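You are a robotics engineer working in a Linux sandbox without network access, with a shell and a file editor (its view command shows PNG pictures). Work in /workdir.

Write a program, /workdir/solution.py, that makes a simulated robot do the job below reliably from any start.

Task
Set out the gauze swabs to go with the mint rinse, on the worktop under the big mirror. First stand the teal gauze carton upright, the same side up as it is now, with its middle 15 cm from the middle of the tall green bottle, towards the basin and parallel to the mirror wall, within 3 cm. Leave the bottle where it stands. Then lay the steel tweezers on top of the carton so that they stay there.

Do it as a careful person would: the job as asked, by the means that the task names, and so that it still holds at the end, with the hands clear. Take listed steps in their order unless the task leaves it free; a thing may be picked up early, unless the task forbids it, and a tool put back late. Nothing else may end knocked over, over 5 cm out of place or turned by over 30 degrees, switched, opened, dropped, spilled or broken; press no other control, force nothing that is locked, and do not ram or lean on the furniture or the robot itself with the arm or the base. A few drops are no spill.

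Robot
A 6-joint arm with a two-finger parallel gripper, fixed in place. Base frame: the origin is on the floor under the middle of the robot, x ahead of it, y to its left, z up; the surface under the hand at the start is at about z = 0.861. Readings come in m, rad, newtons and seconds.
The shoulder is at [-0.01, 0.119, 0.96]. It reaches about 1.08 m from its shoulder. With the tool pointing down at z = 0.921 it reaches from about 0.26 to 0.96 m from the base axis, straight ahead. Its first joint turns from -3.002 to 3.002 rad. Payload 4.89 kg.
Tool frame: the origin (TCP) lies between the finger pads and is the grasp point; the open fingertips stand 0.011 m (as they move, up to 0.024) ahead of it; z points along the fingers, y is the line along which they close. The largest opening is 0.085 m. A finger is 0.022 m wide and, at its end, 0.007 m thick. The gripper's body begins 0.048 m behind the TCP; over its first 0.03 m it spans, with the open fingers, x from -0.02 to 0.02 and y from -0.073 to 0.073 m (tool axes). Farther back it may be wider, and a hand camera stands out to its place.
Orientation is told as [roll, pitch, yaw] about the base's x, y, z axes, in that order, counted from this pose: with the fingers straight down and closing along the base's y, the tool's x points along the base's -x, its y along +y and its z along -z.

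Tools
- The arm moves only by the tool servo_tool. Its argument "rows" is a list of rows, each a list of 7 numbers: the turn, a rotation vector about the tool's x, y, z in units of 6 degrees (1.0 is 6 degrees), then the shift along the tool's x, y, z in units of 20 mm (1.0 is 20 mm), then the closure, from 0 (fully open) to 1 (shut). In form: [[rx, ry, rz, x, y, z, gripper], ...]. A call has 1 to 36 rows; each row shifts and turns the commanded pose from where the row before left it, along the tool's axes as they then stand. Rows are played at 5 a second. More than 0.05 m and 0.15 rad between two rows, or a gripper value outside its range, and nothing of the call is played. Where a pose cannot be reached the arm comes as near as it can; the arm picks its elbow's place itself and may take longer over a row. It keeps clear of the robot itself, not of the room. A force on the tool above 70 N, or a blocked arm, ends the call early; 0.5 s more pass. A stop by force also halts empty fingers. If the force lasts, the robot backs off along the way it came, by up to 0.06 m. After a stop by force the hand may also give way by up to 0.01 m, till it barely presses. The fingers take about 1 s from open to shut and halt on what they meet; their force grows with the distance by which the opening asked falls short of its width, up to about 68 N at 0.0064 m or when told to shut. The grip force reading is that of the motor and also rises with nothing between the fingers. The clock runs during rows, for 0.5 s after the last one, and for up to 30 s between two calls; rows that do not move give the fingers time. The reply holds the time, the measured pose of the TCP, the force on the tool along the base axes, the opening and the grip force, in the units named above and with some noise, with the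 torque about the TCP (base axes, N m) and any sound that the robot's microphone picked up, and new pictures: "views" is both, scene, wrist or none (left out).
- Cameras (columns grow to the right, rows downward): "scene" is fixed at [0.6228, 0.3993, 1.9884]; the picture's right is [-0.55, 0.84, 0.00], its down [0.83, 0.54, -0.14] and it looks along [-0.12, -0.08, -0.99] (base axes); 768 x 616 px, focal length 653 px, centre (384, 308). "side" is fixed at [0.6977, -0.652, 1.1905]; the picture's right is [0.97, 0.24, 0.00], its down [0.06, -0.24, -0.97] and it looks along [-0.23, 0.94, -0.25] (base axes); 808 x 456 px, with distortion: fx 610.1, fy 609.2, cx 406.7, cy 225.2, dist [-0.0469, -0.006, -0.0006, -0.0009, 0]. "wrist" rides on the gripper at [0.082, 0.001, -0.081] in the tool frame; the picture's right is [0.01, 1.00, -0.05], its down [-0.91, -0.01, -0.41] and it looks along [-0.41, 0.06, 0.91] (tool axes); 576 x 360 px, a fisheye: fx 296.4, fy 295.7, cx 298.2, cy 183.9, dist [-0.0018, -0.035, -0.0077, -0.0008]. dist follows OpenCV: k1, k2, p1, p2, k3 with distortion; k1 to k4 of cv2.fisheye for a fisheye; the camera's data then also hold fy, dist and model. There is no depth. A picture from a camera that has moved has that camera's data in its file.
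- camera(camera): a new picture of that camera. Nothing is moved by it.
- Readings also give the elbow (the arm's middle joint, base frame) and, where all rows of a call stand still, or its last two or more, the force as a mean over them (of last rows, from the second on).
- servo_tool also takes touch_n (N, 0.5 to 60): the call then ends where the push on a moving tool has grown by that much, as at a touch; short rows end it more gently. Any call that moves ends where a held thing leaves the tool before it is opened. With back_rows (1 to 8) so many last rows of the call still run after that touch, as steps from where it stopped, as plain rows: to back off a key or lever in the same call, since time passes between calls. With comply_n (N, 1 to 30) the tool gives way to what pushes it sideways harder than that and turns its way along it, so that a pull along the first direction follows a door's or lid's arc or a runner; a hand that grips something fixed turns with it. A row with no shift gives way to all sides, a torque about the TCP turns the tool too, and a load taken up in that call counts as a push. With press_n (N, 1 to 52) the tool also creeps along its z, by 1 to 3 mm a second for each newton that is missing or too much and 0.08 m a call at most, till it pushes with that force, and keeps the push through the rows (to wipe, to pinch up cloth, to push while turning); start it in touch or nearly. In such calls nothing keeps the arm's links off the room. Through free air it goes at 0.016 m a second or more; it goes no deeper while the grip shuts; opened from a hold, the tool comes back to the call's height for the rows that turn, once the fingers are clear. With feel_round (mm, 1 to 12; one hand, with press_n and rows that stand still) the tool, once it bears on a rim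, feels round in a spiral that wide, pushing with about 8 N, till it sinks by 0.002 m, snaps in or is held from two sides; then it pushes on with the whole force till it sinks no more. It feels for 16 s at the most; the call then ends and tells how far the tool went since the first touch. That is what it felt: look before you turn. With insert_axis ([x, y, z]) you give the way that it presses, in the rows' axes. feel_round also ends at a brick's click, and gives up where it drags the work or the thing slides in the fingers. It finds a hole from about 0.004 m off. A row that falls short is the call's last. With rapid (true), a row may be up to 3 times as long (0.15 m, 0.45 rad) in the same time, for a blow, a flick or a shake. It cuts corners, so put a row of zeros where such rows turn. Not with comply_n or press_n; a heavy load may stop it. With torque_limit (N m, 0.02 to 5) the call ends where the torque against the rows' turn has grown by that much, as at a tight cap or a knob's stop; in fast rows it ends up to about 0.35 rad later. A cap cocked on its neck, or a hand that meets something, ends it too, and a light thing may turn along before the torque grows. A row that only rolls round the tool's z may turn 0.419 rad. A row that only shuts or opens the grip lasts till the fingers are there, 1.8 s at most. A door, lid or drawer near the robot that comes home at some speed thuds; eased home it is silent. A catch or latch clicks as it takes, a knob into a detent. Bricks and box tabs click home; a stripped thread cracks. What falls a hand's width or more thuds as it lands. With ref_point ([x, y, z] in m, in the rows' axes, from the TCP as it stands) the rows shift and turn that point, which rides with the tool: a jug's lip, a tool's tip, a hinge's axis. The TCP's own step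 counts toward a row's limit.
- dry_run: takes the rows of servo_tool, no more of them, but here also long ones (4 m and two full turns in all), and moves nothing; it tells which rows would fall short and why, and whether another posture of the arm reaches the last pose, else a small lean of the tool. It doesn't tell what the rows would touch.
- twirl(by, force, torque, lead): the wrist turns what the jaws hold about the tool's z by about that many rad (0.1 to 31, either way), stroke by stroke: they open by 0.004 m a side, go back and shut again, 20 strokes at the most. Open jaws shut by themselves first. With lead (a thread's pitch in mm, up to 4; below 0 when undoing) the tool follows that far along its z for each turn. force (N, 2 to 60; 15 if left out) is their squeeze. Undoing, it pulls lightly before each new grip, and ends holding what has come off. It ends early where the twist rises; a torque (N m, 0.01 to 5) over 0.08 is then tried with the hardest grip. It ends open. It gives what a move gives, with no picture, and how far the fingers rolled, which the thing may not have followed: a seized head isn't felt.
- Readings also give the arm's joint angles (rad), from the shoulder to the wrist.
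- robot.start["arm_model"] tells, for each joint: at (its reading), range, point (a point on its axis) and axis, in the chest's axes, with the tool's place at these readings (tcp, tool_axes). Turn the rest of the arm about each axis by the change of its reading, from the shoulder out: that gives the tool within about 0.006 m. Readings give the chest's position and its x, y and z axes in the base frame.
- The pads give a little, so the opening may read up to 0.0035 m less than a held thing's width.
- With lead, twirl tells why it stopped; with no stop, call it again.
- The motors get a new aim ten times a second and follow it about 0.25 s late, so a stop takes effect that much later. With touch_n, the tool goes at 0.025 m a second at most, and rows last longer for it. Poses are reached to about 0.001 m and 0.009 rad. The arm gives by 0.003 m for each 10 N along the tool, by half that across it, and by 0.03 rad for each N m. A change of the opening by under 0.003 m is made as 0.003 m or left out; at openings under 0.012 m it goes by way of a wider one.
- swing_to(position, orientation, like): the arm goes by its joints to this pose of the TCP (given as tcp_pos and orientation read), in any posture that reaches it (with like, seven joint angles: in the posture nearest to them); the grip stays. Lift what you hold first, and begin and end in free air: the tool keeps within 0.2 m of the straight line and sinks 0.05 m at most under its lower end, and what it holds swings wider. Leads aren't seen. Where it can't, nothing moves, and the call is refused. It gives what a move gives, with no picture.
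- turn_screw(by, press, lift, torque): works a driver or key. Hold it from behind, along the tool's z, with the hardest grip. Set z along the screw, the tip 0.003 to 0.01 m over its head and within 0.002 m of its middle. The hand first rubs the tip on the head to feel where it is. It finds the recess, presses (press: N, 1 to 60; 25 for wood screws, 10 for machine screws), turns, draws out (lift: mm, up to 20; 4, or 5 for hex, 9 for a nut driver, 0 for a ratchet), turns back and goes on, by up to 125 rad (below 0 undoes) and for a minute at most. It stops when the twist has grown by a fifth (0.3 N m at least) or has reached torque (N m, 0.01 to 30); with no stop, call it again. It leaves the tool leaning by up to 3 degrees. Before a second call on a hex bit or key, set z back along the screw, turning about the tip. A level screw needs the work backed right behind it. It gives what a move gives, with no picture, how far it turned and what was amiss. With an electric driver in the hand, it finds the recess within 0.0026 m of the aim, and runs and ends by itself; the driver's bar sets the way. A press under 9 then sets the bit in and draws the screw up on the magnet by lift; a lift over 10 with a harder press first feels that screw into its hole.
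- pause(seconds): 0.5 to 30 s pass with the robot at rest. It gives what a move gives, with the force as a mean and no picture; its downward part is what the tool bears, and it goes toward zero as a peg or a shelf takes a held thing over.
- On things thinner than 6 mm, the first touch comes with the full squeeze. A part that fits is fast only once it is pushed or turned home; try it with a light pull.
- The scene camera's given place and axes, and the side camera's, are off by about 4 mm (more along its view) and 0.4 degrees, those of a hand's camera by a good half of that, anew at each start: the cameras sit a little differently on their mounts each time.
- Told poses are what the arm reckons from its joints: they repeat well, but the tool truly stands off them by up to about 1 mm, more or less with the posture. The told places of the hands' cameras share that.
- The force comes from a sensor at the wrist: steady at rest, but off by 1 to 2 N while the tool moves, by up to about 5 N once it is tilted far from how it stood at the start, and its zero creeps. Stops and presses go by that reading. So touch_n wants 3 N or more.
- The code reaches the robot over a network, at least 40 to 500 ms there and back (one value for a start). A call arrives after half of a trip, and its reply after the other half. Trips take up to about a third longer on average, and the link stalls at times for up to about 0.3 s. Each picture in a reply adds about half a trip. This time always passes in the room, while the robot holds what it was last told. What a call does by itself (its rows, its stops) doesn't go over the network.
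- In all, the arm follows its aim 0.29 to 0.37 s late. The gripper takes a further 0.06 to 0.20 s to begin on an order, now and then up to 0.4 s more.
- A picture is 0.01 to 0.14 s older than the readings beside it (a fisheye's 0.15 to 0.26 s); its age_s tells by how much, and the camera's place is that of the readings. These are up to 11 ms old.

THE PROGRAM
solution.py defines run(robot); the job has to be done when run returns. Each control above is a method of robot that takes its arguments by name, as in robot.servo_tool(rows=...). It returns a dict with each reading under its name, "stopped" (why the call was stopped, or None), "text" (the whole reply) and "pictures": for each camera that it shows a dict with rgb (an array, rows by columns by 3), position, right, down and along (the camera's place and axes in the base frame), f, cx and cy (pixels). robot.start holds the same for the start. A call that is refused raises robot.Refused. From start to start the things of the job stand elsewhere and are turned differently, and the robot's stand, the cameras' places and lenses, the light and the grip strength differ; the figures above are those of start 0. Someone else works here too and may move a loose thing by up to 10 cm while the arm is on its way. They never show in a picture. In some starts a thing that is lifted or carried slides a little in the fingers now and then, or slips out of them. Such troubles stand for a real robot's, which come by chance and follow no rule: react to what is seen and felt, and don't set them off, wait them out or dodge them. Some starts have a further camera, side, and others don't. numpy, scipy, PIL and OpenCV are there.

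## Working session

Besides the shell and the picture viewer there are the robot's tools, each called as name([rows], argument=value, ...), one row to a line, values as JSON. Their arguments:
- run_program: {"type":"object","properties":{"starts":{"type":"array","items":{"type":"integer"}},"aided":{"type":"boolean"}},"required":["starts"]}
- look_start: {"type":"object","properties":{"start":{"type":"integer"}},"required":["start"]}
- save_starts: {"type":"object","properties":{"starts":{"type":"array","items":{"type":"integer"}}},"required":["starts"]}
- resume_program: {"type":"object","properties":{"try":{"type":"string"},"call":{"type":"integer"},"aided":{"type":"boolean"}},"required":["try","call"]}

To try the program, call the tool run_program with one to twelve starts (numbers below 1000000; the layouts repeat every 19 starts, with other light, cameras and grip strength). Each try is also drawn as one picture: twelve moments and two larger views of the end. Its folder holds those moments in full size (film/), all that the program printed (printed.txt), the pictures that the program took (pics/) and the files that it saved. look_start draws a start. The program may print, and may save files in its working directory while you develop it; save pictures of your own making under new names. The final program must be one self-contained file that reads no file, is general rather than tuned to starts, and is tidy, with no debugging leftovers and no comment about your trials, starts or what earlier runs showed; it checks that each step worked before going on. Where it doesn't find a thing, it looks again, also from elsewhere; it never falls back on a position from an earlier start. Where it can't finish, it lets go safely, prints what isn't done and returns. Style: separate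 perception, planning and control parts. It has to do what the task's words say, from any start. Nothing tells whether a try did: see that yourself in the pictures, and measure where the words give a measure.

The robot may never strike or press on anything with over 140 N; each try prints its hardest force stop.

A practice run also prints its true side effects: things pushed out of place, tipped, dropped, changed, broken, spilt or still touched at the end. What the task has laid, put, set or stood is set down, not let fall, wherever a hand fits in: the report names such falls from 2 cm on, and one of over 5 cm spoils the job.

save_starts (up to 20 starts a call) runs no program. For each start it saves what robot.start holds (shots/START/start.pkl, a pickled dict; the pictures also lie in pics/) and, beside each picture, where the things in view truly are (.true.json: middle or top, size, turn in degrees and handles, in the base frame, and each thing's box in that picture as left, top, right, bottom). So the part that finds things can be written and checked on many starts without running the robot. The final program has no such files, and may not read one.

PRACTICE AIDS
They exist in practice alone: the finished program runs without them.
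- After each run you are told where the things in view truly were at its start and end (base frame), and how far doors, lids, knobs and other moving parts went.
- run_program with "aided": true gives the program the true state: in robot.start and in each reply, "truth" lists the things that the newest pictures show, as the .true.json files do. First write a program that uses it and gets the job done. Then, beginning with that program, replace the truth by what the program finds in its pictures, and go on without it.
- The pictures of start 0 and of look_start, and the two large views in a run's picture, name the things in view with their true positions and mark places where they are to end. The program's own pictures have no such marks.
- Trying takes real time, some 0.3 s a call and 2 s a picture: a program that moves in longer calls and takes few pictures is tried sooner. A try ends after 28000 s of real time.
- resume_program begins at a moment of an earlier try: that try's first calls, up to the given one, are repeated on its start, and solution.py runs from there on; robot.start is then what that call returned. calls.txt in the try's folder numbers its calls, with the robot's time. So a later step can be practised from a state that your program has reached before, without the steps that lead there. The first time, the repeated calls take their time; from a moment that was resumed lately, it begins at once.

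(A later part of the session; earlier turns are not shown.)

run_program(starts=[0,8,9,10,11,15,17,18], aided=true)

```text
start 0: the program ran to its end; ended at 176 s after 79 calls; force stops 0; side effects: none; picture: runs/016_start0/film.png
truly, at the start (base frame, m): gauze box middle [0.419, 0.56, 0.891], turned 7.0 degrees; mirror worktop top [0.582, 0.289, 0.861], turned 7.0 degrees; tweezers middle [0.605, 0.039, 0.865], turned 146.0 degrees; mint rinse bottle middle [0.682, 0.499, 0.956], turned 7.0 degrees; mirror cabinet top drawer middle [0.537, 0.257, 0.715], slid to 0.0 (shut 0.0, open 0.36)
truly, at the end (base frame, m): gauze box middle [0.7, 0.349, 0.891], turned 7.0 degrees; mirror worktop top [0.582, 0.289, 0.861], turned 7.0 degrees; tweezers middle [0.695, 0.347, 0.925], turned -174.0 degrees; mint rinse bottle middle [0.682, 0.499, 0.956], turned 7.0 degrees; glove box middle [0.931, 0.486, 1.187], turned -83.0 degrees; putty base tub middle [0.966, 0.359, 0.952], turned -83.0 degrees; polishing paste tub middle [0.951, 0.488, 0.937], turned -83.0 degrees; glass cabinet left door middle [0.815, 0.658, 1.026], slid to 0.0 (shut 0.0, open 0.72); bond dropper bottle middle [0.913, 0.645, 1.19], turned -83.0 degrees; alcohol bottle middle [0.935, 0.627, 0.984], turned -83.0 degrees; putty catalyst tub middle [0.994, 0.121, 0.952], turned -83.0 degrees
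truly, parts that move: mirror cabinet top drawer slides from 0 (shut) to 360 (open) mm: 0 at the start, 0 to 0 on the way, 0 at the end; glass cabinet left door slides from 0 (shut) to 720 (open) mm: 0 at the start, 0 to 0 on the way, 0 at the end; glass cabinet right door slides from 0 (shut) to 720 (open) mm: 0 at the start, 0 to 0 on the way, 0 at the end
Done: the carton stands beside the bottle and the tweezers lie on it.

start 8: the program ran to its end; ended at 544 s after 275 calls; force stops 0; side effects: none; picture: runs/016_start8/film.png
truly, at the start (base frame, m): gauze box middle [0.606, 0.403, 0.896], turned -7.0 degrees; mirror worktop top [0.644, 0.092, 0.866], turned -7.0 degrees; tweezers middle [0.457, -0.117, 0.87], turned -78.0 degrees; mint rinse bottle middle [0.612, 0.217, 0.961], turned -7.0 degrees; mirror cabinet top drawer middle [0.592, 0.071, 0.72], slid to 0.0 (shut 0.0, open 0.36)
truly, at the end (base frame, m): gauze box middle [0.607, 0.411, 0.896], turned -7.0 degrees; mirror worktop top [0.644, 0.092, 0.866], turned -7.0 degrees; tweezers middle [0.457, -0.117, 0.87], turned -78.0 degrees; mint rinse bottle middle [0.612, 0.217, 0.961], turned -7.0 degrees; glass cabinet left door middle [0.956, 0.395, 1.031], slid to 0.0 (shut 0.0, open 0.72); corner cabinet top drawer middle [0.629, 0.371, 0.72], slid to 0.0 (shut 0.0, open 0.36)
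truly, parts that move: mirror cabinet top drawer slides from 0 (shut) to 360 (open) mm: 0 at the start, 0 to 0 on the way, 0 at the end; glass cabinet left door slides from 0 (shut) to 720 (open) mm: 0 at the start, 0 to 0 on the way, 0 at the end; corner cabinet top drawer slides from 0 (shut) to 360 (open) mm: 0 at the start, 0 to 0 on the way, 0 at the end; corner cabinet second drawer slides from 0 (shut) to 360 (open) mm: 0 at the start, 0 to 0 on the way, 0 at the end
Looking again, because the fingers got no steady hold of the carton.
Looking again, because the fingers got no steady hold of the carton.
Looking again, because the fingers got no steady hold of the carton.
Looking again, because the fingers got no steady hold of the carton.
Looking again, because the fingers got no steady hold of the carton.
Looking again, because the fingers got no steady hold of the carton.
Looking again, because the fingers got no steady hold of the carton.
Looking again, because the fingers got no steady hold of the carton.
Looking again, because the fingers got no steady hold of the carton.
Looking again, because the fingers got no steady hold of the carton.
Looking again, because the fingers got no steady hold of the carton.
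Looking again, because the fingers got no steady hold of the carton.
Looking again, because the fingers got no steady hold of the carton.
Looking again, because the fingers got no steady hold of the carton.
Looking again, because the fingers got no steady hold of the carton.
Looking again, because the fingers got no steady hold of the carton.
Looking again, because the fingers got no steady hold of the carton.
Looking again, because the fingers got no steady hold of the carton.
Looking again, because the fingers got no steady hold of the carton.
Looking again, because the fingers got no steady hold of the carton.
Not done: standing the carton beside the bottle; laying the tweezers on the carton.

start 9: the program ran to its end; ended at 186 s after 84 calls; force stops 0; side effects: none; picture: runs/016_start9/film.png
truly, at the start (base frame, m): gauze box middle [0.705, 0.525, 0.891], turned 0.0 degrees; mirror worktop top [0.595, 0.195, 0.861], turned 0.0 degrees; tweezers middle [0.459, -0.07, 0.865], turned -51.0 degrees; sensor lead middle [0.553, -0.401, 0.865]; x-ray sensor middle [0.562, -0.413, 0.864], turned -5.0 degrees; glass cabinet right door middle [0.884, -0.331, 1.026], slid to 0.0 (shut 0.0, open 0.72)
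truly, at the end (base frame, m): gauze box middle [0.723, -0.049, 0.891], turned -1.0 degrees; mirror worktop top [0.595, 0.195, 0.861], turned 0.0 degrees; tweezers middle [0.724, -0.049, 0.925], turned 0.0 degrees; mint rinse bottle middle [0.719, 0.102, 0.956], turned 0.0 degrees; eugenol dropper bottle middle [0.964, -0.15, 1.19], turned -90.0 degrees; putty catalyst tub middle [0.984, -0.02, 0.951], turned -90.0 degrees; bur stand middle [0.964, -0.23, 1.173], turned -90.0 degrees; glass cabinet right door middle [0.884, -0.331, 1.026], slid to 0.0 (shut 0.0, open 0.72); mask box middle [0.984, -0.2, 0.954], turned -90.0 degrees; putty base tub middle [0.984, 0.22, 0.951], turned -90.0 degrees; primer dropper bottle middle [0.964, -0.37, 1.19], turned -90.0 degrees
truly, parts that move: glass cabinet right door slides from 0 (shut) to 720 (open) mm: 0 at the start, 0 to 0 on the way, 0 at the end; glass cabinet left door slides from 0 (shut) to 720 (open) mm: 0 at the start, 0 to 0 on the way, 0 at the end; corner cabinet top drawer slides from 0 (shut) to 360 (open) mm: 0 at the start, 0 to 0 on the way, 0 at the end; mirror cabinet top drawer slides from 0 (shut) to 360 (open) mm: 0 at the start, 0 to 0 on the way, 0 at the end; corner cabinet second drawer slides from 0 (shut) to 360 (open) mm: 0 at the start, 0 to 0 on the way, 0 at the end; mirror cabinet second drawer slides from 0 (shut) to 360 (open) mm: 0 at the start, 0 to 0 on the way, 0 at the end; hygiene trolley top drawer slides from 0 (shut) to 310 (open) mm: 0 at the start, 0 to 0 on the way, 0 at the end; hygiene trolley fourth drawer slides from 0 (shut) to 310 (open) mm: 0 at the start, 0 to 0 on the way, 0 at the end
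Done: the carton stands beside the bottle and the tweezers lie on it.

start 10: the program ran to its end; ended at 165 s after 80 calls; force stops 0; side effects: none; picture: runs/016_start10/film.png
truly, at the start (base frame, m): gauze box middle [0.558, 0.495, 0.881], turned 1.0 degrees; mirror worktop top [0.614, 0.225, 0.852], turned 1.0 degrees; tweezers middle [0.733, -0.029, 0.855], turned -117.0 degrees; mint rinse bottle middle [0.513, 0.256, 0.946], turned 1.0 degrees
truly, at the end (base frame, m): gauze box middle [0.516, 0.106, 0.881], turned 1.0 degrees; mirror worktop top [0.614, 0.225, 0.852], turned 1.0 degrees; tweezers middle [0.512, 0.105, 0.915], turned -179.0 degrees; mint rinse bottle middle [0.513, 0.256, 0.946], turned 1.0 degrees; mirror cabinet top drawer middle [0.534, 0.197, 0.706], slid to 0.0313 (shut 0.0, open 0.36)
truly, parts that move: hygiene trolley top drawer slides from 0 (shut) to 310 (open) mm: 0 at the start, 0 to 0 on the way, 0 at the end; hygiene trolley fourth drawer slides from 0 (shut) to 310 (open) mm: 0 at the start, 0 to 0 on the way, 0 at the end; mirror cabinet top drawer slides from 0 (shut) to 360 (open) mm: 31.3 at the start, 31.3 to 31.3 on the way, 31.3 at the end; glass cabinet right door slides from 0 (shut) to 720 (open) mm: 0 at the start, 0 to 0 on the way, 0 at the end; hygiene trolley third drawer slides from 0 (shut) to 310 (open) mm: 0 at the start, 0 to 0 on the way, 0 at the end; glass cabinet left door slides from 0 (shut) to 720 (open) mm: 0 at the start, 0 to 0 on the way, 0 at the end; corner cabinet top drawer slides from 0 (shut) to 360 (open) mm: 0 at the start, 0 to 0 on the way, 0 at the end; mirror cabinet second drawer slides from 0 (shut) to 360 (open) mm: 58.9 at the start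, 58.9 to 58.9 on the way, 58.9 at the end
Done: the carton stands beside the bottle and the tweezers lie on it.

start 11: the program ran to its end; ended at 232 s after 105 calls; force stops 0; side effects: none; picture: runs/016_start11/film.png
truly, at the start (base frame, m): gauze box middle [0.578, 0.512, 0.896], turned 6.0 degrees; mirror worktop top [0.573, 0.275, 0.866], turned 6.0 degrees; tweezers middle [0.467, -0.032, 0.87], turned 16.0 degrees; mint rinse bottle middle [0.609, 0.312, 0.961], turned 6.0 degrees
truly, at the end (base frame, m): gauze box middle [0.624, 0.162, 0.896], turned 6.0 degrees; mirror worktop top [0.573, 0.275, 0.866], turned 6.0 degrees; tweezers middle [0.626, 0.161, 0.93], turned 6.0 degrees; mint rinse bottle middle [0.609, 0.312, 0.961], turned 6.0 degrees; putty catalyst tub middle [0.983, 0.101, 0.957], turned -84.0 degrees; putty base tub middle [0.958, 0.34, 0.957], turned -84.0 degrees; glove box middle [0.924, 0.467, 1.192], turned -84.0 degrees
truly, parts that move: glass cabinet left door slides from 0 (shut) to 720 (open) mm: 0 at the start, 0 to 0 on the way, 0 at the end; glass cabinet right door slides from 0 (shut) to 720 (open) mm: 0 at the start, 0 to 0 on the way, 0 at the end; setting timer button slides from 0 (shut) to 3 (open) mm: -0 at the start, -0 to -0 on the way, -0 at the end; corner cabinet top drawer slides from 0 (shut) to 360 (open) mm: 49.1 at the start, 49.1 to 49.1 on the way, 49.1 at the end; mirror cabinet second drawer slides from 0 (shut) to 360 (open) mm: 71.2 at the start, 71.2 to 71.2 on the way, 71.2 at the end
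Looking again, because the carton slid in the fingers.
Done: the carton stands beside the bottle and the tweezers lie on it.

start 15: the program ran to its end; ended at 160 s after 81 calls; force stops 0; side effects: none; picture: runs/016_start15/film.png
truly, at the start (base frame, m): gauze box middle [0.629, 0.485, 0.896], turned 3.0 degrees; mirror worktop top [0.632, 0.19, 0.866], turned 3.0 degrees; tweezers middle [0.506, 0.099, 0.87], turned -11.0 degrees; sensor lead middle [0.595, -0.38, 0.869]; x-ray sensor middle [0.597, -0.381, 0.87], turned 36.0 degrees
truly, at the end (base frame, m): gauze box middle [0.768, 0.202, 0.896], turned 3.0 degrees; mirror worktop top [0.632, 0.19, 0.866], turned 3.0 degrees; tweezers middle [0.771, 0.202, 0.93], turned 4.0 degrees; mint rinse bottle middle [0.755, 0.352, 0.961], turned 3.0 degrees; glove box middle [0.993, 0.363, 1.192], turned -87.0 degrees; putty base tub middle [1.019, 0.234, 0.957], turned -87.0 degrees; glass cabinet left door middle [0.891, 0.481, 1.031], slid to 0.0605 (shut 0.0, open 0.72); polishing paste tub middle [1.013, 0.364, 0.942], turned -87.0 degrees; putty catalyst tub middle [1.031, -0.006, 0.957], turned -87.0 degrees; bond dropper bottle middle [0.985, 0.523, 1.195], turned -87.0 degrees; alcohol bottle middle [1.006, 0.504, 0.989], turned -87.0 degrees; eugenol dropper bottle middle [1.017, -0.137, 1.195], turned -87.0 degrees; mirror cabinet top drawer middle [0.585, 0.161, 0.72], slid to 0.0 (shut 0.0, open 0.36)
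truly, parts that move: glass cabinet left door slides from 0 (shut) to 720 (open) mm: 60.5 at the start, 60.5 to 60.5 on the way, 60.5 at the end; corner cabinet top drawer slides from 0 (shut) to 360 (open) mm: 55.8 at the start, 55.8 to 55.8 on the way, 55.8 at the end; mirror cabinet top drawer slides from 0 (shut) to 360 (open) mm: 0 at the start, 0 to 0 on the way, 0 at the end; corner cabinet second drawer slides from 0 (shut) to 360 (open) mm: 30.3 at the start, 30.3 to 30.3 on the way, 30.3 at the end; mirror cabinet second drawer slides from 0 (shut) to 360 (open) mm: 0 at the start, 0 to 0 on the way, 0 at the end; hygiene trolley top drawer slides from 0 (shut) to 310 (open) mm: 0 at the start, 0 to 0 on the way, 0 at the end
Done: the carton stands beside the bottle and the tweezers lie on it.

start 17: the program ran to its end; ended at 205 s after 93 calls; force stops 0; side effects: none; picture: runs/016_start17/film.png
truly, at the start (base frame, m): gauze box middle [0.7, 0.584, 0.886], turned -3.0 degrees; mirror worktop top [0.583, 0.2, 0.856], turned -3.0 degrees; tweezers middle [0.403, -0.175, 0.86], turned 56.0 degrees; x-ray sensor middle [0.507, -0.358, 0.86], turned -3.0 degrees; sensor lead middle [0.503, -0.36, 0.859]; eugenol dropper bottle middle [0.936, -0.162, 1.185], turned -93.0 degrees; glass cabinet right door middle [0.847, -0.34, 1.021], slid to 0.0 (shut 0.0, open 0.72); bur stand middle [0.932, -0.242, 1.169], turned -93.0 degrees; putty catalyst tub middle [0.962, -0.033, 0.947], turned -93.0 degrees; mask box middle [0.953, -0.213, 0.949], turned -93.0 degrees; bond dropper bottle middle [0.928, -0.322, 1.185], turned -93.0 degrees
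truly, at the end (base frame, m): gauze box middle [0.474, 0.184, 0.886], turned -2.0 degrees; mirror worktop top [0.583, 0.2, 0.856], turned -3.0 degrees; tweezers middle [0.476, 0.185, 0.92], turned -2.0 degrees; mint rinse bottle middle [0.481, 0.331, 0.951], turned -3.0 degrees; mirror cabinet top drawer middle [0.464, 0.178, 0.71], slid to 0.0689 (shut 0.0, open 0.36); root file box middle [0.408, 0.155, 0.68], turned -91.0 degrees; root file box middle [0.349, 0.162, 0.68], turned -93.0 degrees; root file box middle [0.353, 0.251, 0.68], turned -89.0 degrees
truly, parts that move: glass cabinet right door slides from 0 (shut) to 720 (open) mm: 0 at the start, 0 to 0 on the way, 0 at the end; glass cabinet left door slides from 0 (shut) to 720 (open) mm: 0 at the start, 0 to 0 on the way, 0 at the end; corner cabinet top drawer slides from 0 (shut) to 360 (open) mm: 55.6 at the start, 55.6 to 55.6 on the way, 55.6 at the end; corner cabinet second drawer slides from 0 (shut) to 360 (open) mm: 45.7 at the start, 45.7 to 45.7 on the way, 45.7 at the end; mirror cabinet top drawer slides from 0 (shut) to 360 (open) mm: 68.9 at the start, 68.9 to 68.9 on the way, 68.9 at the end; mirror cabinet second drawer slides from 0 (shut) to 360 (open) mm: 0 at the start, 0 to 0 on the way, 0 at the end; hygiene trolley top drawer slides from 0 (shut) to 310 (open) mm: 0 at the start, 0 to 0 on the way, 0 at the end; hygiene trolley fourth drawer slides from 0 (shut) to 310 (open) mm: 0 at the start, 0 to 0 on the way, 0 at the end
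Looking again, because things are no longer where they were.
Looking again, because the carton slid in the fingers.
Done: the carton stands beside the bottle and the tweezers lie on it.

start 18: the program ran to its end; ended at 182 s after 80 calls; force stops 0; side effects: none; picture: runs/016_start18/film.png
truly, at the start (base frame, m): gauze box middle [0.578, 0.615, 0.89], turned 4.0 degrees; mirror worktop top [0.564, 0.234, 0.86], turned 4.0 degrees; tweezers middle [0.482, -0.142, 0.864], turned -19.0 degrees
truly, at the end (base frame, m): gauze box middle [0.671, 0.165, 0.89], turned 3.0 degrees; mirror worktop top [0.564, 0.234, 0.86], turned 4.0 degrees; tweezers middle [0.673, 0.165, 0.924], turned 3.0 degrees; mint rinse bottle middle [0.662, 0.317, 0.955], turned 4.0 degrees; putty base tub middle [0.951, 0.283, 0.951], turned -86.0 degrees; putty catalyst tub middle [0.966, 0.044, 0.951], turned -86.0 degrees; glove box middle [0.923, 0.412, 1.186], turned -86.0 degrees; glass cabinet right door middle [0.877, -0.15, 1.025], slid to 0.1237 (shut 0.0, open 0.72); eugenol dropper bottle middle [0.954, -0.087, 1.189], turned -86.0 degrees; polishing paste tub middle [0.943, 0.413, 0.936], turned -86.0 degrees; mirror cabinet top drawer middle [0.465, 0.201, 0.715], slid to 0.0528 (shut 0.0, open 0.36); bur stand middle [0.959, -0.167, 1.173], turned -86.0 degrees
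truly, parts that move: glass cabinet left door slides from 0 (shut) to 720 (open) mm: 0 at the start, 0 to 0 on the way, 0 at the end; glass cabinet right door slides from 0 (shut) to 720 (open) mm: 123.7 at the start, 123.7 to 123.7 on the way, 123.7 at the end; mirror cabinet top drawer slides from 0 (shut) to 360 (open) mm: 52.8 at the start, 52.8 to 52.8 on the way, 52.8 at the end; hygiene trolley top drawer slides from 0 (shut) to 310 (open) mm: 0 at the start, 0 to 0 on the way, 0 at the end; mirror cabinet second drawer slides from 0 (shut) to 360 (open) mm: 0 at the start, 0 to 0 on the way, 0 at the end; corner cabinet top drawer slides from 0 (shut) to 360 (open) mm: 0 at the start, 0 to 0 on the way, 0 at the end
Done: the carton stands beside the bottle and the tweezers lie on it.
```

```bash
cd /workdir && cat src/d_control.py && cat src/e_job.py
```

```text
# --------------------------------------------------------------------------
# Control
# --------------------------------------------------------------------------

ROW_SHIFT, ROW_TURN, ROWS_PER_CALL = 0.02, np.radians(6), 36
TRAVEL_STEP, CARRY_STEP, GUARDED_STEP, TOUCH_STEP = 0.04, 0.02, 0.005, 0.0015
GUARD_FORCE, TOUCH_FORCE = 6.0, 3.5
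HOLDING_FORCE = 2.0
SOFT_BITE = 0.0035          # under a soft thing's width: just over the jaws' smallest step


class Arm:
    """Moves the tool through poses and keeps the latest readings."""

    def __init__(self, robot):
        self.robot = robot
        self.reading = robot.start
        self.asked_opening = FULL_OPENING
        self.yaw = self.reading["orientation"][2]

    @property
    def position(self):
        return np.array(self.reading["tcp_pos"], float)

    @property
    def axes(self):
        return Rotation.from_euler("xyz", self.reading["orientation"]).as_matrix() @ TOOL_DOWN

    @property
    def pose(self):
        return np.array([*self.position, self.yaw, self.reading["orientation"][1]])

    @property
    def opening(self):
        return self.reading["gripper_width"]

    @property
    def holds(self):
        return self.reading["gripper_force"] > HOLDING_FORCE and self.opening > 0.005

    def play(self, rows, **options):
        closure = np.clip(1 - self.asked_opening / FULL_OPENING, 0, 1)
        try:
            self.reading = self.robot.servo_tool(
                rows=[[float(x) for x in (*row, closure)] for row in rows], **options)
        except self.robot.Refused as refusal:
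            raise Trouble(f"a move was refused: {refusal}") from refusal
        joints = self.reading["joint angles"]
        wound = joints[0] - joints[-1]
        self.yaw = wound + wrap(self.reading["orientation"][2] - wound)
        return self.reading["stopped"]

    def rows_to(self, poses, step, eased=False):
        """Rows along the straight lines through the poses, none much longer than step."""
        rows, position, axes = [], self.position, self.axes
        for start, end in zip([self.pose, *poses], poses):
            steps = max(distance(end[:3], start[:3]) / step, distance(end[3:], start[3:]) / 0.12)
            shares = np.linspace(0, 1, int(steps * (1.5 if eased else 1.0)) + 2)[1:]
            for share in shares ** 2 * (3 - 2 * shares) if eased else shares:
                aim = start + share * (end - start)
                turn = Rotation.from_matrix(axes.T @ tool_axes(aim)).as_rotvec()
                rows.append([*(turn / ROW_TURN), *((aim[:3] - position) @ axes / ROW_SHIFT)])
                position, axes = aim[:3], tool_axes(aim)
        return rows

    def follow(self, rows, **options):
        for first in range(0, len(rows), ROWS_PER_CALL):
            if self.play(rows[first:first + ROWS_PER_CALL], **options):
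                break
        return self.reading["stopped"]

    def move(self, *poses, step=TRAVEL_STEP):
        stopped = self.follow(self.rows_to(poses, step, eased=True))
        if stopped or pose_distance(self.pose, poses[-1]) > 0.012:
            raise Trouble(f"a move fell short ({stopped or 'out of reach'})")

    def rise(self, by, step=TRAVEL_STEP):
        self.move(with_height(self.pose, self.position[2] + by), step=step)

    def feel_to(self, pose, step, force):
        """Go slowly towards a pose; tell whether the hand met something on the way."""
        return bool(self.follow(self.rows_to([pose], step), touch_n=force))

    def touch_down(self, pose, slack):
        """Sink till the hand or its load bears on something; tell whether it did within slack of the pose."""
        near = with_height(pose, pose[2] + slack)
        if self.position[2] > near[2] + 0.002:
            self.feel_to(near, GUARDED_STEP, TOUCH_FORCE)
        deepest, last = with_height(pose, pose[2] - slack), np.inf
        for _ in range(6):
            if not self.feel_to(deepest, TOUCH_STEP, TOUCH_FORCE):
                return False
            # The sensor's noise can fake a touch; a true one comes again at the same height.
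            if self.position[2] > last - 0.001:
                return True
            last = self.position[2]
            self.follow(self.rows_to([with_height(self.pose, last + 0.002)], GUARDED_STEP))
        return False

    def rest(self):
        return self.play(np.zeros((2, 6)))

    def set_opening(self, opening):
        """Drive the fingers to an opening; tell whether they got there without losing hold of something."""
        self.asked_opening = float(np.clip(opening, 0, FULL_OPENING))
        return not self.rest()

    def squeeze(self, width):
        """Grip a soft thing of this width lightly, in one stroke; tell whether it is held steadily."""
        self.set_opening(width + 0.008)
        steady = self.set_opening(width - SOFT_BITE) and not self.rest()
        return steady and self.holds

    def look(self):
        """A picture from the wrist, taken once the hand has come to rest."""
        self.play(np.zeros((1, 6)), views="wrist")
        return View(self.reading["pictures"]["wrist"], self.position, self.axes, self.opening)


# --------------------------------------------------------------------------
# The job
# --------------------------------------------------------------------------

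STEPS = ("standing the carton beside the bottle", "laying the tweezers on the carton")
SWEEPS = ([(0.48, y) for y in (-0.15, 0.15, 0.45)], [(0.54, y) for y in (0.3, 0.0, -0.3)])
SWEEP_HEIGHT = NOMINAL_HEIGHT + 0.33
MOVED = 0.015               # a thing seen this far from where it was has been moved
MOST_ROUNDS = 20


class Job:
    def __init__(self, robot):
        self.arm = Arm(robot)
        self.body = Body(robot.start)
        self.room = self.basin = self.planner = self.towards_basin = None
        self.things = {}        # where each thing was last seen
        self.in_view = set()    # the things that the latest picture shows
        self.view = None
        self.held = None        # the name of the thing that is being moved
        self.grip = None        # how the hand holds it
        self.doubted = np.inf   # the last place where a thing seemed to have gone from between the fingers
        self.bare_top = None    # the carton's top, seen with nothing on it
        self.tweezers_carried = False
        self.steps_done = 0

    def run(self):
        try:
            self.survey()
            for _ in range(MOST_ROUNDS):
                try:
                    if self.next_step():
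                        print("Done: the carton stands beside the bottle and the tweezers lie on it.")
                        return
                except Trouble as trouble:
                    print(f"Looking again, because {trouble}.")
                    self.withdraw()
        except Exception as error:
            print(f"Giving up, because {error}.")
            with contextlib.suppress(Trouble):
                self.withdraw()
        print("Not done: " + "; ".join(STEPS[self.steps_done:]) + ".")

    def next_step(self):
        """See how things stand and do what comes next; tell whether the job is complete."""
        carton = self.locate("carton")
        on_top = "tweezers" in self.in_view and self.things["tweezers"].foot > carton.foot
        if not self.tweezers_carried:
            self.bare_top = picture_of_top(self.view, carton)
        if "bottle" not in self.in_view:
            self.locate("bottle")
        miss = distance(carton.xy, self.goal)
        self.steps_done = int(miss < GOAL_TOLERANCE * (0.8 if on_top else 0.65))
        if not self.steps_done:
            if on_top or self.tweezers_in_the_way():
                self.park("tweezers")
            else:
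                self.transfer("carton", lambda: self.planner.carton_targets(carton, self.goal))
            return False
        print(f"The carton stands {miss * 1000:.0f} mm from its goal.")
        if on_top and distance(self.things["tweezers"].xy, carton.xy) < carton.size[1] / 3:
            return True
        tweezers = self.things["tweezers"] if on_top else self.locate("tweezers")
        if self.shut_in(tweezers, self.things["carton"]):
            self.park("carton")
        else:
            self.transfer("tweezers", lambda: self.planner.tweezers_targets(self.things["carton"]))
        return False

    # Keeping track of the things.

    @property
    def goal(self):
        return self.things["bottle"].xy + GOAL_DISTANCE * self.towards_basin

    def others(self, name):
        return [thing for key, thing in self.things.items() if key != name]

    def survey(self):
        """Look along the worktop to find the wall, the basin, the worktop's height and the things."""
        self.arm.move(with_height(self.arm.pose, SWEEP_HEIGHT))
        views = []
        for sweep in SWEEPS:
            for xy in min(sweep, sweep[::-1], key=lambda stops: distance(stops[0], self.arm.position[:2])):
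                self.arm.move(np.array([*xy, SWEEP_HEIGHT, 0.0, 0.0]))
                views.append(self.arm.look())
            self.room = find_room(views, NOMINAL_HEIGHT)
            basins = [find_basin(view, self.room) for view in views if self.room]
            self.basin = max(filter(None, basins), key=lambda basin: basin.size[0] * basin.size[1], default=None)
            if self.basin:
                break
        else:
            raise Trouble("the mirror wall and the basin were not both found")

        self.settle_on(self.room, views)
        height = self.feel_worktop()
        self.settle_on(find_room(views, height) or replace(self.room, height=height), [*views, self.view])
        bottle = self.things.get("bottle") or self.locate("bottle")
        self.towards_basin = self.room.along * np.sign((self.basin.xy - bottle.xy) @ self.room.along)

    def settle_on(self, room, views):
        self.room, self.planner, self.things = room, Planner(self.body, room, self.basin), {}
        for view in views:
            self.take_in(view)

    def feel_worktop(self):
        """Touch an open place of the worktop with the fingertips; return its height."""
        self.arm.set_opening(TWEEZERS_OPENING)
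        reach, tried = fingertip_reach(TWEEZERS_OPENING), []
        for _ in range(4):
            spots = self.planner.free_spots(self.arm.position[:2], [thing.xy for thing in self.things.values()] + tried)
            if not spots:
                break
            over = self.planner.viewpoint(spots[0][1])
            self.travel(over)
            self.take_in(self.arm.look())
            if all(distance(over[:2], thing.xy) > 0.14 for thing in self.things.values()):
                self.arm.move(with_height(over, self.room.height + reach + 0.08))
                touched = self.arm.touch_down(with_height(over, self.room.height + reach), 0.02)
                height = self.arm.position[2] - reach
                self.arm.move(over)
                if touched and abs(height - self.room.height) < 0.02:
                    return height
                tried.append(over[:2])
        return self.room.height

    def take_in(self, view, names=("bottle", "carton", "tweezers")):
        finders = {
            "bottle": lambda: find_bottle(view, self.room),
            "carton": lambda: find_carton(view, self.room, self.things.get("bottle")),
            "tweezers": lambda: (find_tweezers(view, self.room, [self.basin, *self.others("tweezers")])
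                                 or self.tweezers_on_top())}
        self.view, self.in_view = view, set()
        for name in names:
            thing = finders[name]()
            if thing:
                self.things[name] = thing
                self.in_view.add(name)

    def locate(self, name):
        """Look down on a thing where it was last seen, then from around there, then along the worktop."""
        room, spots = self.room, []
        if name in self.things:
            spots = [self.things[name].xy + ahead * room.inward + aside * room.along
                     for ahead, aside in ((0, 0), (0.03, -0.12), (0.03, 0.12), (-0.1, 0))]
        spots += [room.place(0.15, along) for along in (-0.3, -0.05, 0.2, 0.45)]
        spots += [room.place(0.38, along) for along in (0.6, 0.35, 0.1, -0.15)]
        for spot in spots:
            self.travel(self.planner.viewpoint(spot))
            self.take_in(self.arm.look())
            if name in self.in_view:
                return self.things[name]
        raise Trouble(f"the {name} could not be seen from anywhere")

    def tweezers_on_top(self):
        """The tweezers, if the latest picture shows them on the carton."""
        if self.tweezers_carried and "carton" in self.in_view:
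            return find_tweezers_on_top(self.view, self.things["carton"], self.bare_top)
        return None

    def shut_in(self, tweezers, carton):
        """Tell whether it is the carton that leaves the hand no room at the tweezers."""
        bottle = self.things["bottle"]
        return (not self.planner.tweezers_grips(tweezers, [bottle, carton])
                and bool(self.planner.tweezers_grips(tweezers, [bottle])))

    def tweezers_in_the_way(self):
        """Tell whether the carton, at its goal, would stand on the tweezers or shut them in."""
        tweezers = self.things.get("tweezers") or self.locate("tweezers")
        placed = Box(self.goal, self.room.height, self.room.yaw, self.things["carton"].size)
        spine = tweezers.points([(share, 0, 0.5) for share in np.linspace(-0.5, 0.5, 11)])
        return placed.gap(spine).min() < 0.018 or self.shut_in(tweezers, placed)

    # Moving the things.

    def travel(self, pose):
        """Take the empty hand to a pose at the travel height."""
        if pose_distance(self.arm.pose, pose) > 0.004:
            self.arm.move(*self.planner.path(self.arm.pose, pose, self.arm.opening, [])[1:])

    def park(self, name):
        """Put a thing that is in the way aside."""
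        self.transfer(name, lambda: self.planner.parking_targets(
            self.things[name], [self.goal] + [thing.xy for thing in self.others(name)]))

    def transfer(self, name, targets):
        """Pick a thing up and set it down; targets() tells where it may go as things then stand."""
        opening = FULL_OPENING if name == "carton" else TWEEZERS_OPENING
        grip = self.approach(name, targets, opening)
        self.held = name
        if name == "carton":
            self.take_carton(grip)
        else:
            self.take_tweezers(grip)
        target = self.carry(name, targets, opening)
        self.things[name] = target
        if not self.arm.touch_down(self.grip.pose_for(target), 0.007):
            raise Trouble(f"the {name} met nothing to rest on")
        self.let_go()

    def approach(self, name, targets, opening):
        """Bring the open hand just over a thing, looking again on the way down; return the grip to take."""
        def choose():
            grips = self.planner.carton_grips if name == "carton" else self.planner.tweezers_grips
            choice = self.planner.best_grip(grips(self.things[name], self.others(name)), targets(),
                                            opening, self.others(name))
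            if choice is None:
                raise Trouble(f"the hand has no room to move the {name}")
            return choice

        def confirm():
            before = dict(self.things)
            self.take_in(self.arm.look())
            if name not in self.in_view:
                raise Trouble(f"the hand no longer finds the {name} under it")
            thing = self.things[name]
            turn = wrap(thing.yaw - grip.thing.yaw, np.pi)
            if (distance(thing.xy, grip.thing.xy) > MOVED or abs(turn) > 0.2
                    or distance(self.things["bottle"].xy, before["bottle"].xy) > MOVED):
                raise Trouble("things are no longer where they were")
            thing = replace(thing, yaw=grip.thing.yaw + turn)
            return Grip(thing, grip.pose_for(thing))

        grip = choose()
        self.arm.set_opening(opening)
        self.travel(with_height(grip.pose, self.planner.travel_height))
        grip = confirm()
        self.arm.move(with_height(grip.pose, grip.pose[2] + 0.06))
        grip = confirm()
        self.arm.move(with_height(grip.pose, grip.pose[2] + 0.045))
        return grip

    def check_between_fingers(self, thing, shift_of, allowed):
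        """A last look before closing. A place that a look from above has since confirmed is trusted."""
        if shift_of(self.arm.look(), thing) > allowed and distance(thing.xy, self.doubted) > MOVED:
            self.doubted = thing.xy
            raise Trouble(f"the fingers do not have the {self.held} between them")

    def take_carton(self, grip):
        if self.arm.feel_to(grip.pose, GUARDED_STEP, GUARD_FORCE):
            raise Trouble("the fingers met something on their way down round the carton")
        self.check_between_fingers(grip.thing, carton_shift, 0.012)
        width = grip.thing.size[1]
        if abs(width - CARTON_SIZE[1]) < 0.0015:    # closer than the camera can tell
            width = CARTON_SIZE[1]
        if not self.arm.squeeze(width):
            raise Trouble("the fingers got no steady hold of the carton")
        self.grip = Grip(grip.thing, self.arm.pose)

    def take_tweezers(self, grip):
        if not self.arm.touch_down(grip.pose, 0.012):
            raise Trouble("the fingers did not find the surface under the tweezers")
        self.arm.rise(0.003)
        self.check_between_fingers(grip.thing, tweezers_shift, 0.021)
        self.arm.set_opening(TWEEZERS_SIZE[1] + 0.004)
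        self.arm.set_opening(0.002)
        self.arm.rest()
        if not self.arm.holds or self.arm.opening > TWEEZERS_SIZE[1] + 0.004:
            raise Trouble("the fingers did not close on the tweezers")
        self.grip = Grip(grip.thing, self.arm.pose)
        self.tweezers_carried = True

    def carry(self, name, targets, opening):
        """Carry the held thing over its target in short legs, looking after each; return that target."""
        held_opening = self.arm.opening
        gripped = self.arm.look() if name == "carton" else None
        self.arm.rise(CARRY_LIFT, CARRY_STEP / 2)
        for _ in range(20):
            grip = Grip(self.grip.thing_at(self.arm.pose), self.arm.pose)
            self.things[name] = grip.thing
            self.take_in(self.arm.look(), [key for key in ("bottle", "carton", "tweezers") if key != name])
            if abs(self.arm.opening - held_opening) > 0.004 or not self.arm.holds:
                raise Trouble(f"the {name} slipped from the fingers")
            if gripped and carton_has_slid(gripped, self.view):
                raise Trouble("the carton slid in the fingers")
            choice = self.planner.best_target(grip, targets(), opening, self.others(name))
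            if choice is None:
                raise Trouble(f"there is no room to set the {name} down")
            target = choice[1]
            over = grip.pose_for(replace(target, foot=target.foot + CARRY_LIFT))
            if pose_distance(self.arm.pose, over) < 0.012:
                self.arm.move(over, step=CARRY_STEP / 2)
                return target
            route = self.planner.path(self.arm.pose, over, self.arm.opening, self.others(name), grip)
            self.arm.move(*first_leg(route), step=CARRY_STEP)
        raise Trouble(f"the {name} did not get to the target")

    def let_go(self):
        """Open the fingers and lift the hand clear."""
        self.grip = None
        self.arm.set_opening(self.arm.opening + 0.028)
        if self.planner:
            self.arm.move(with_height(self.arm.pose, self.planner.travel_height), step=CARRY_STEP * 1.5)

    def withdraw(self):
        """Set down whatever is still held, where it is, and let go."""
        if self.grip:
            load = self.grip.thing_at(self.arm.pose)
            self.things[self.held] = replace(load, foot=self.room.height)
            self.arm.rest()
            if self.arm.holds:
                self.arm.touch_down(self.grip.pose_for(self.things[self.held]), 0.007)
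        self.let_go()


def run(robot):
    Job(robot).run()
```

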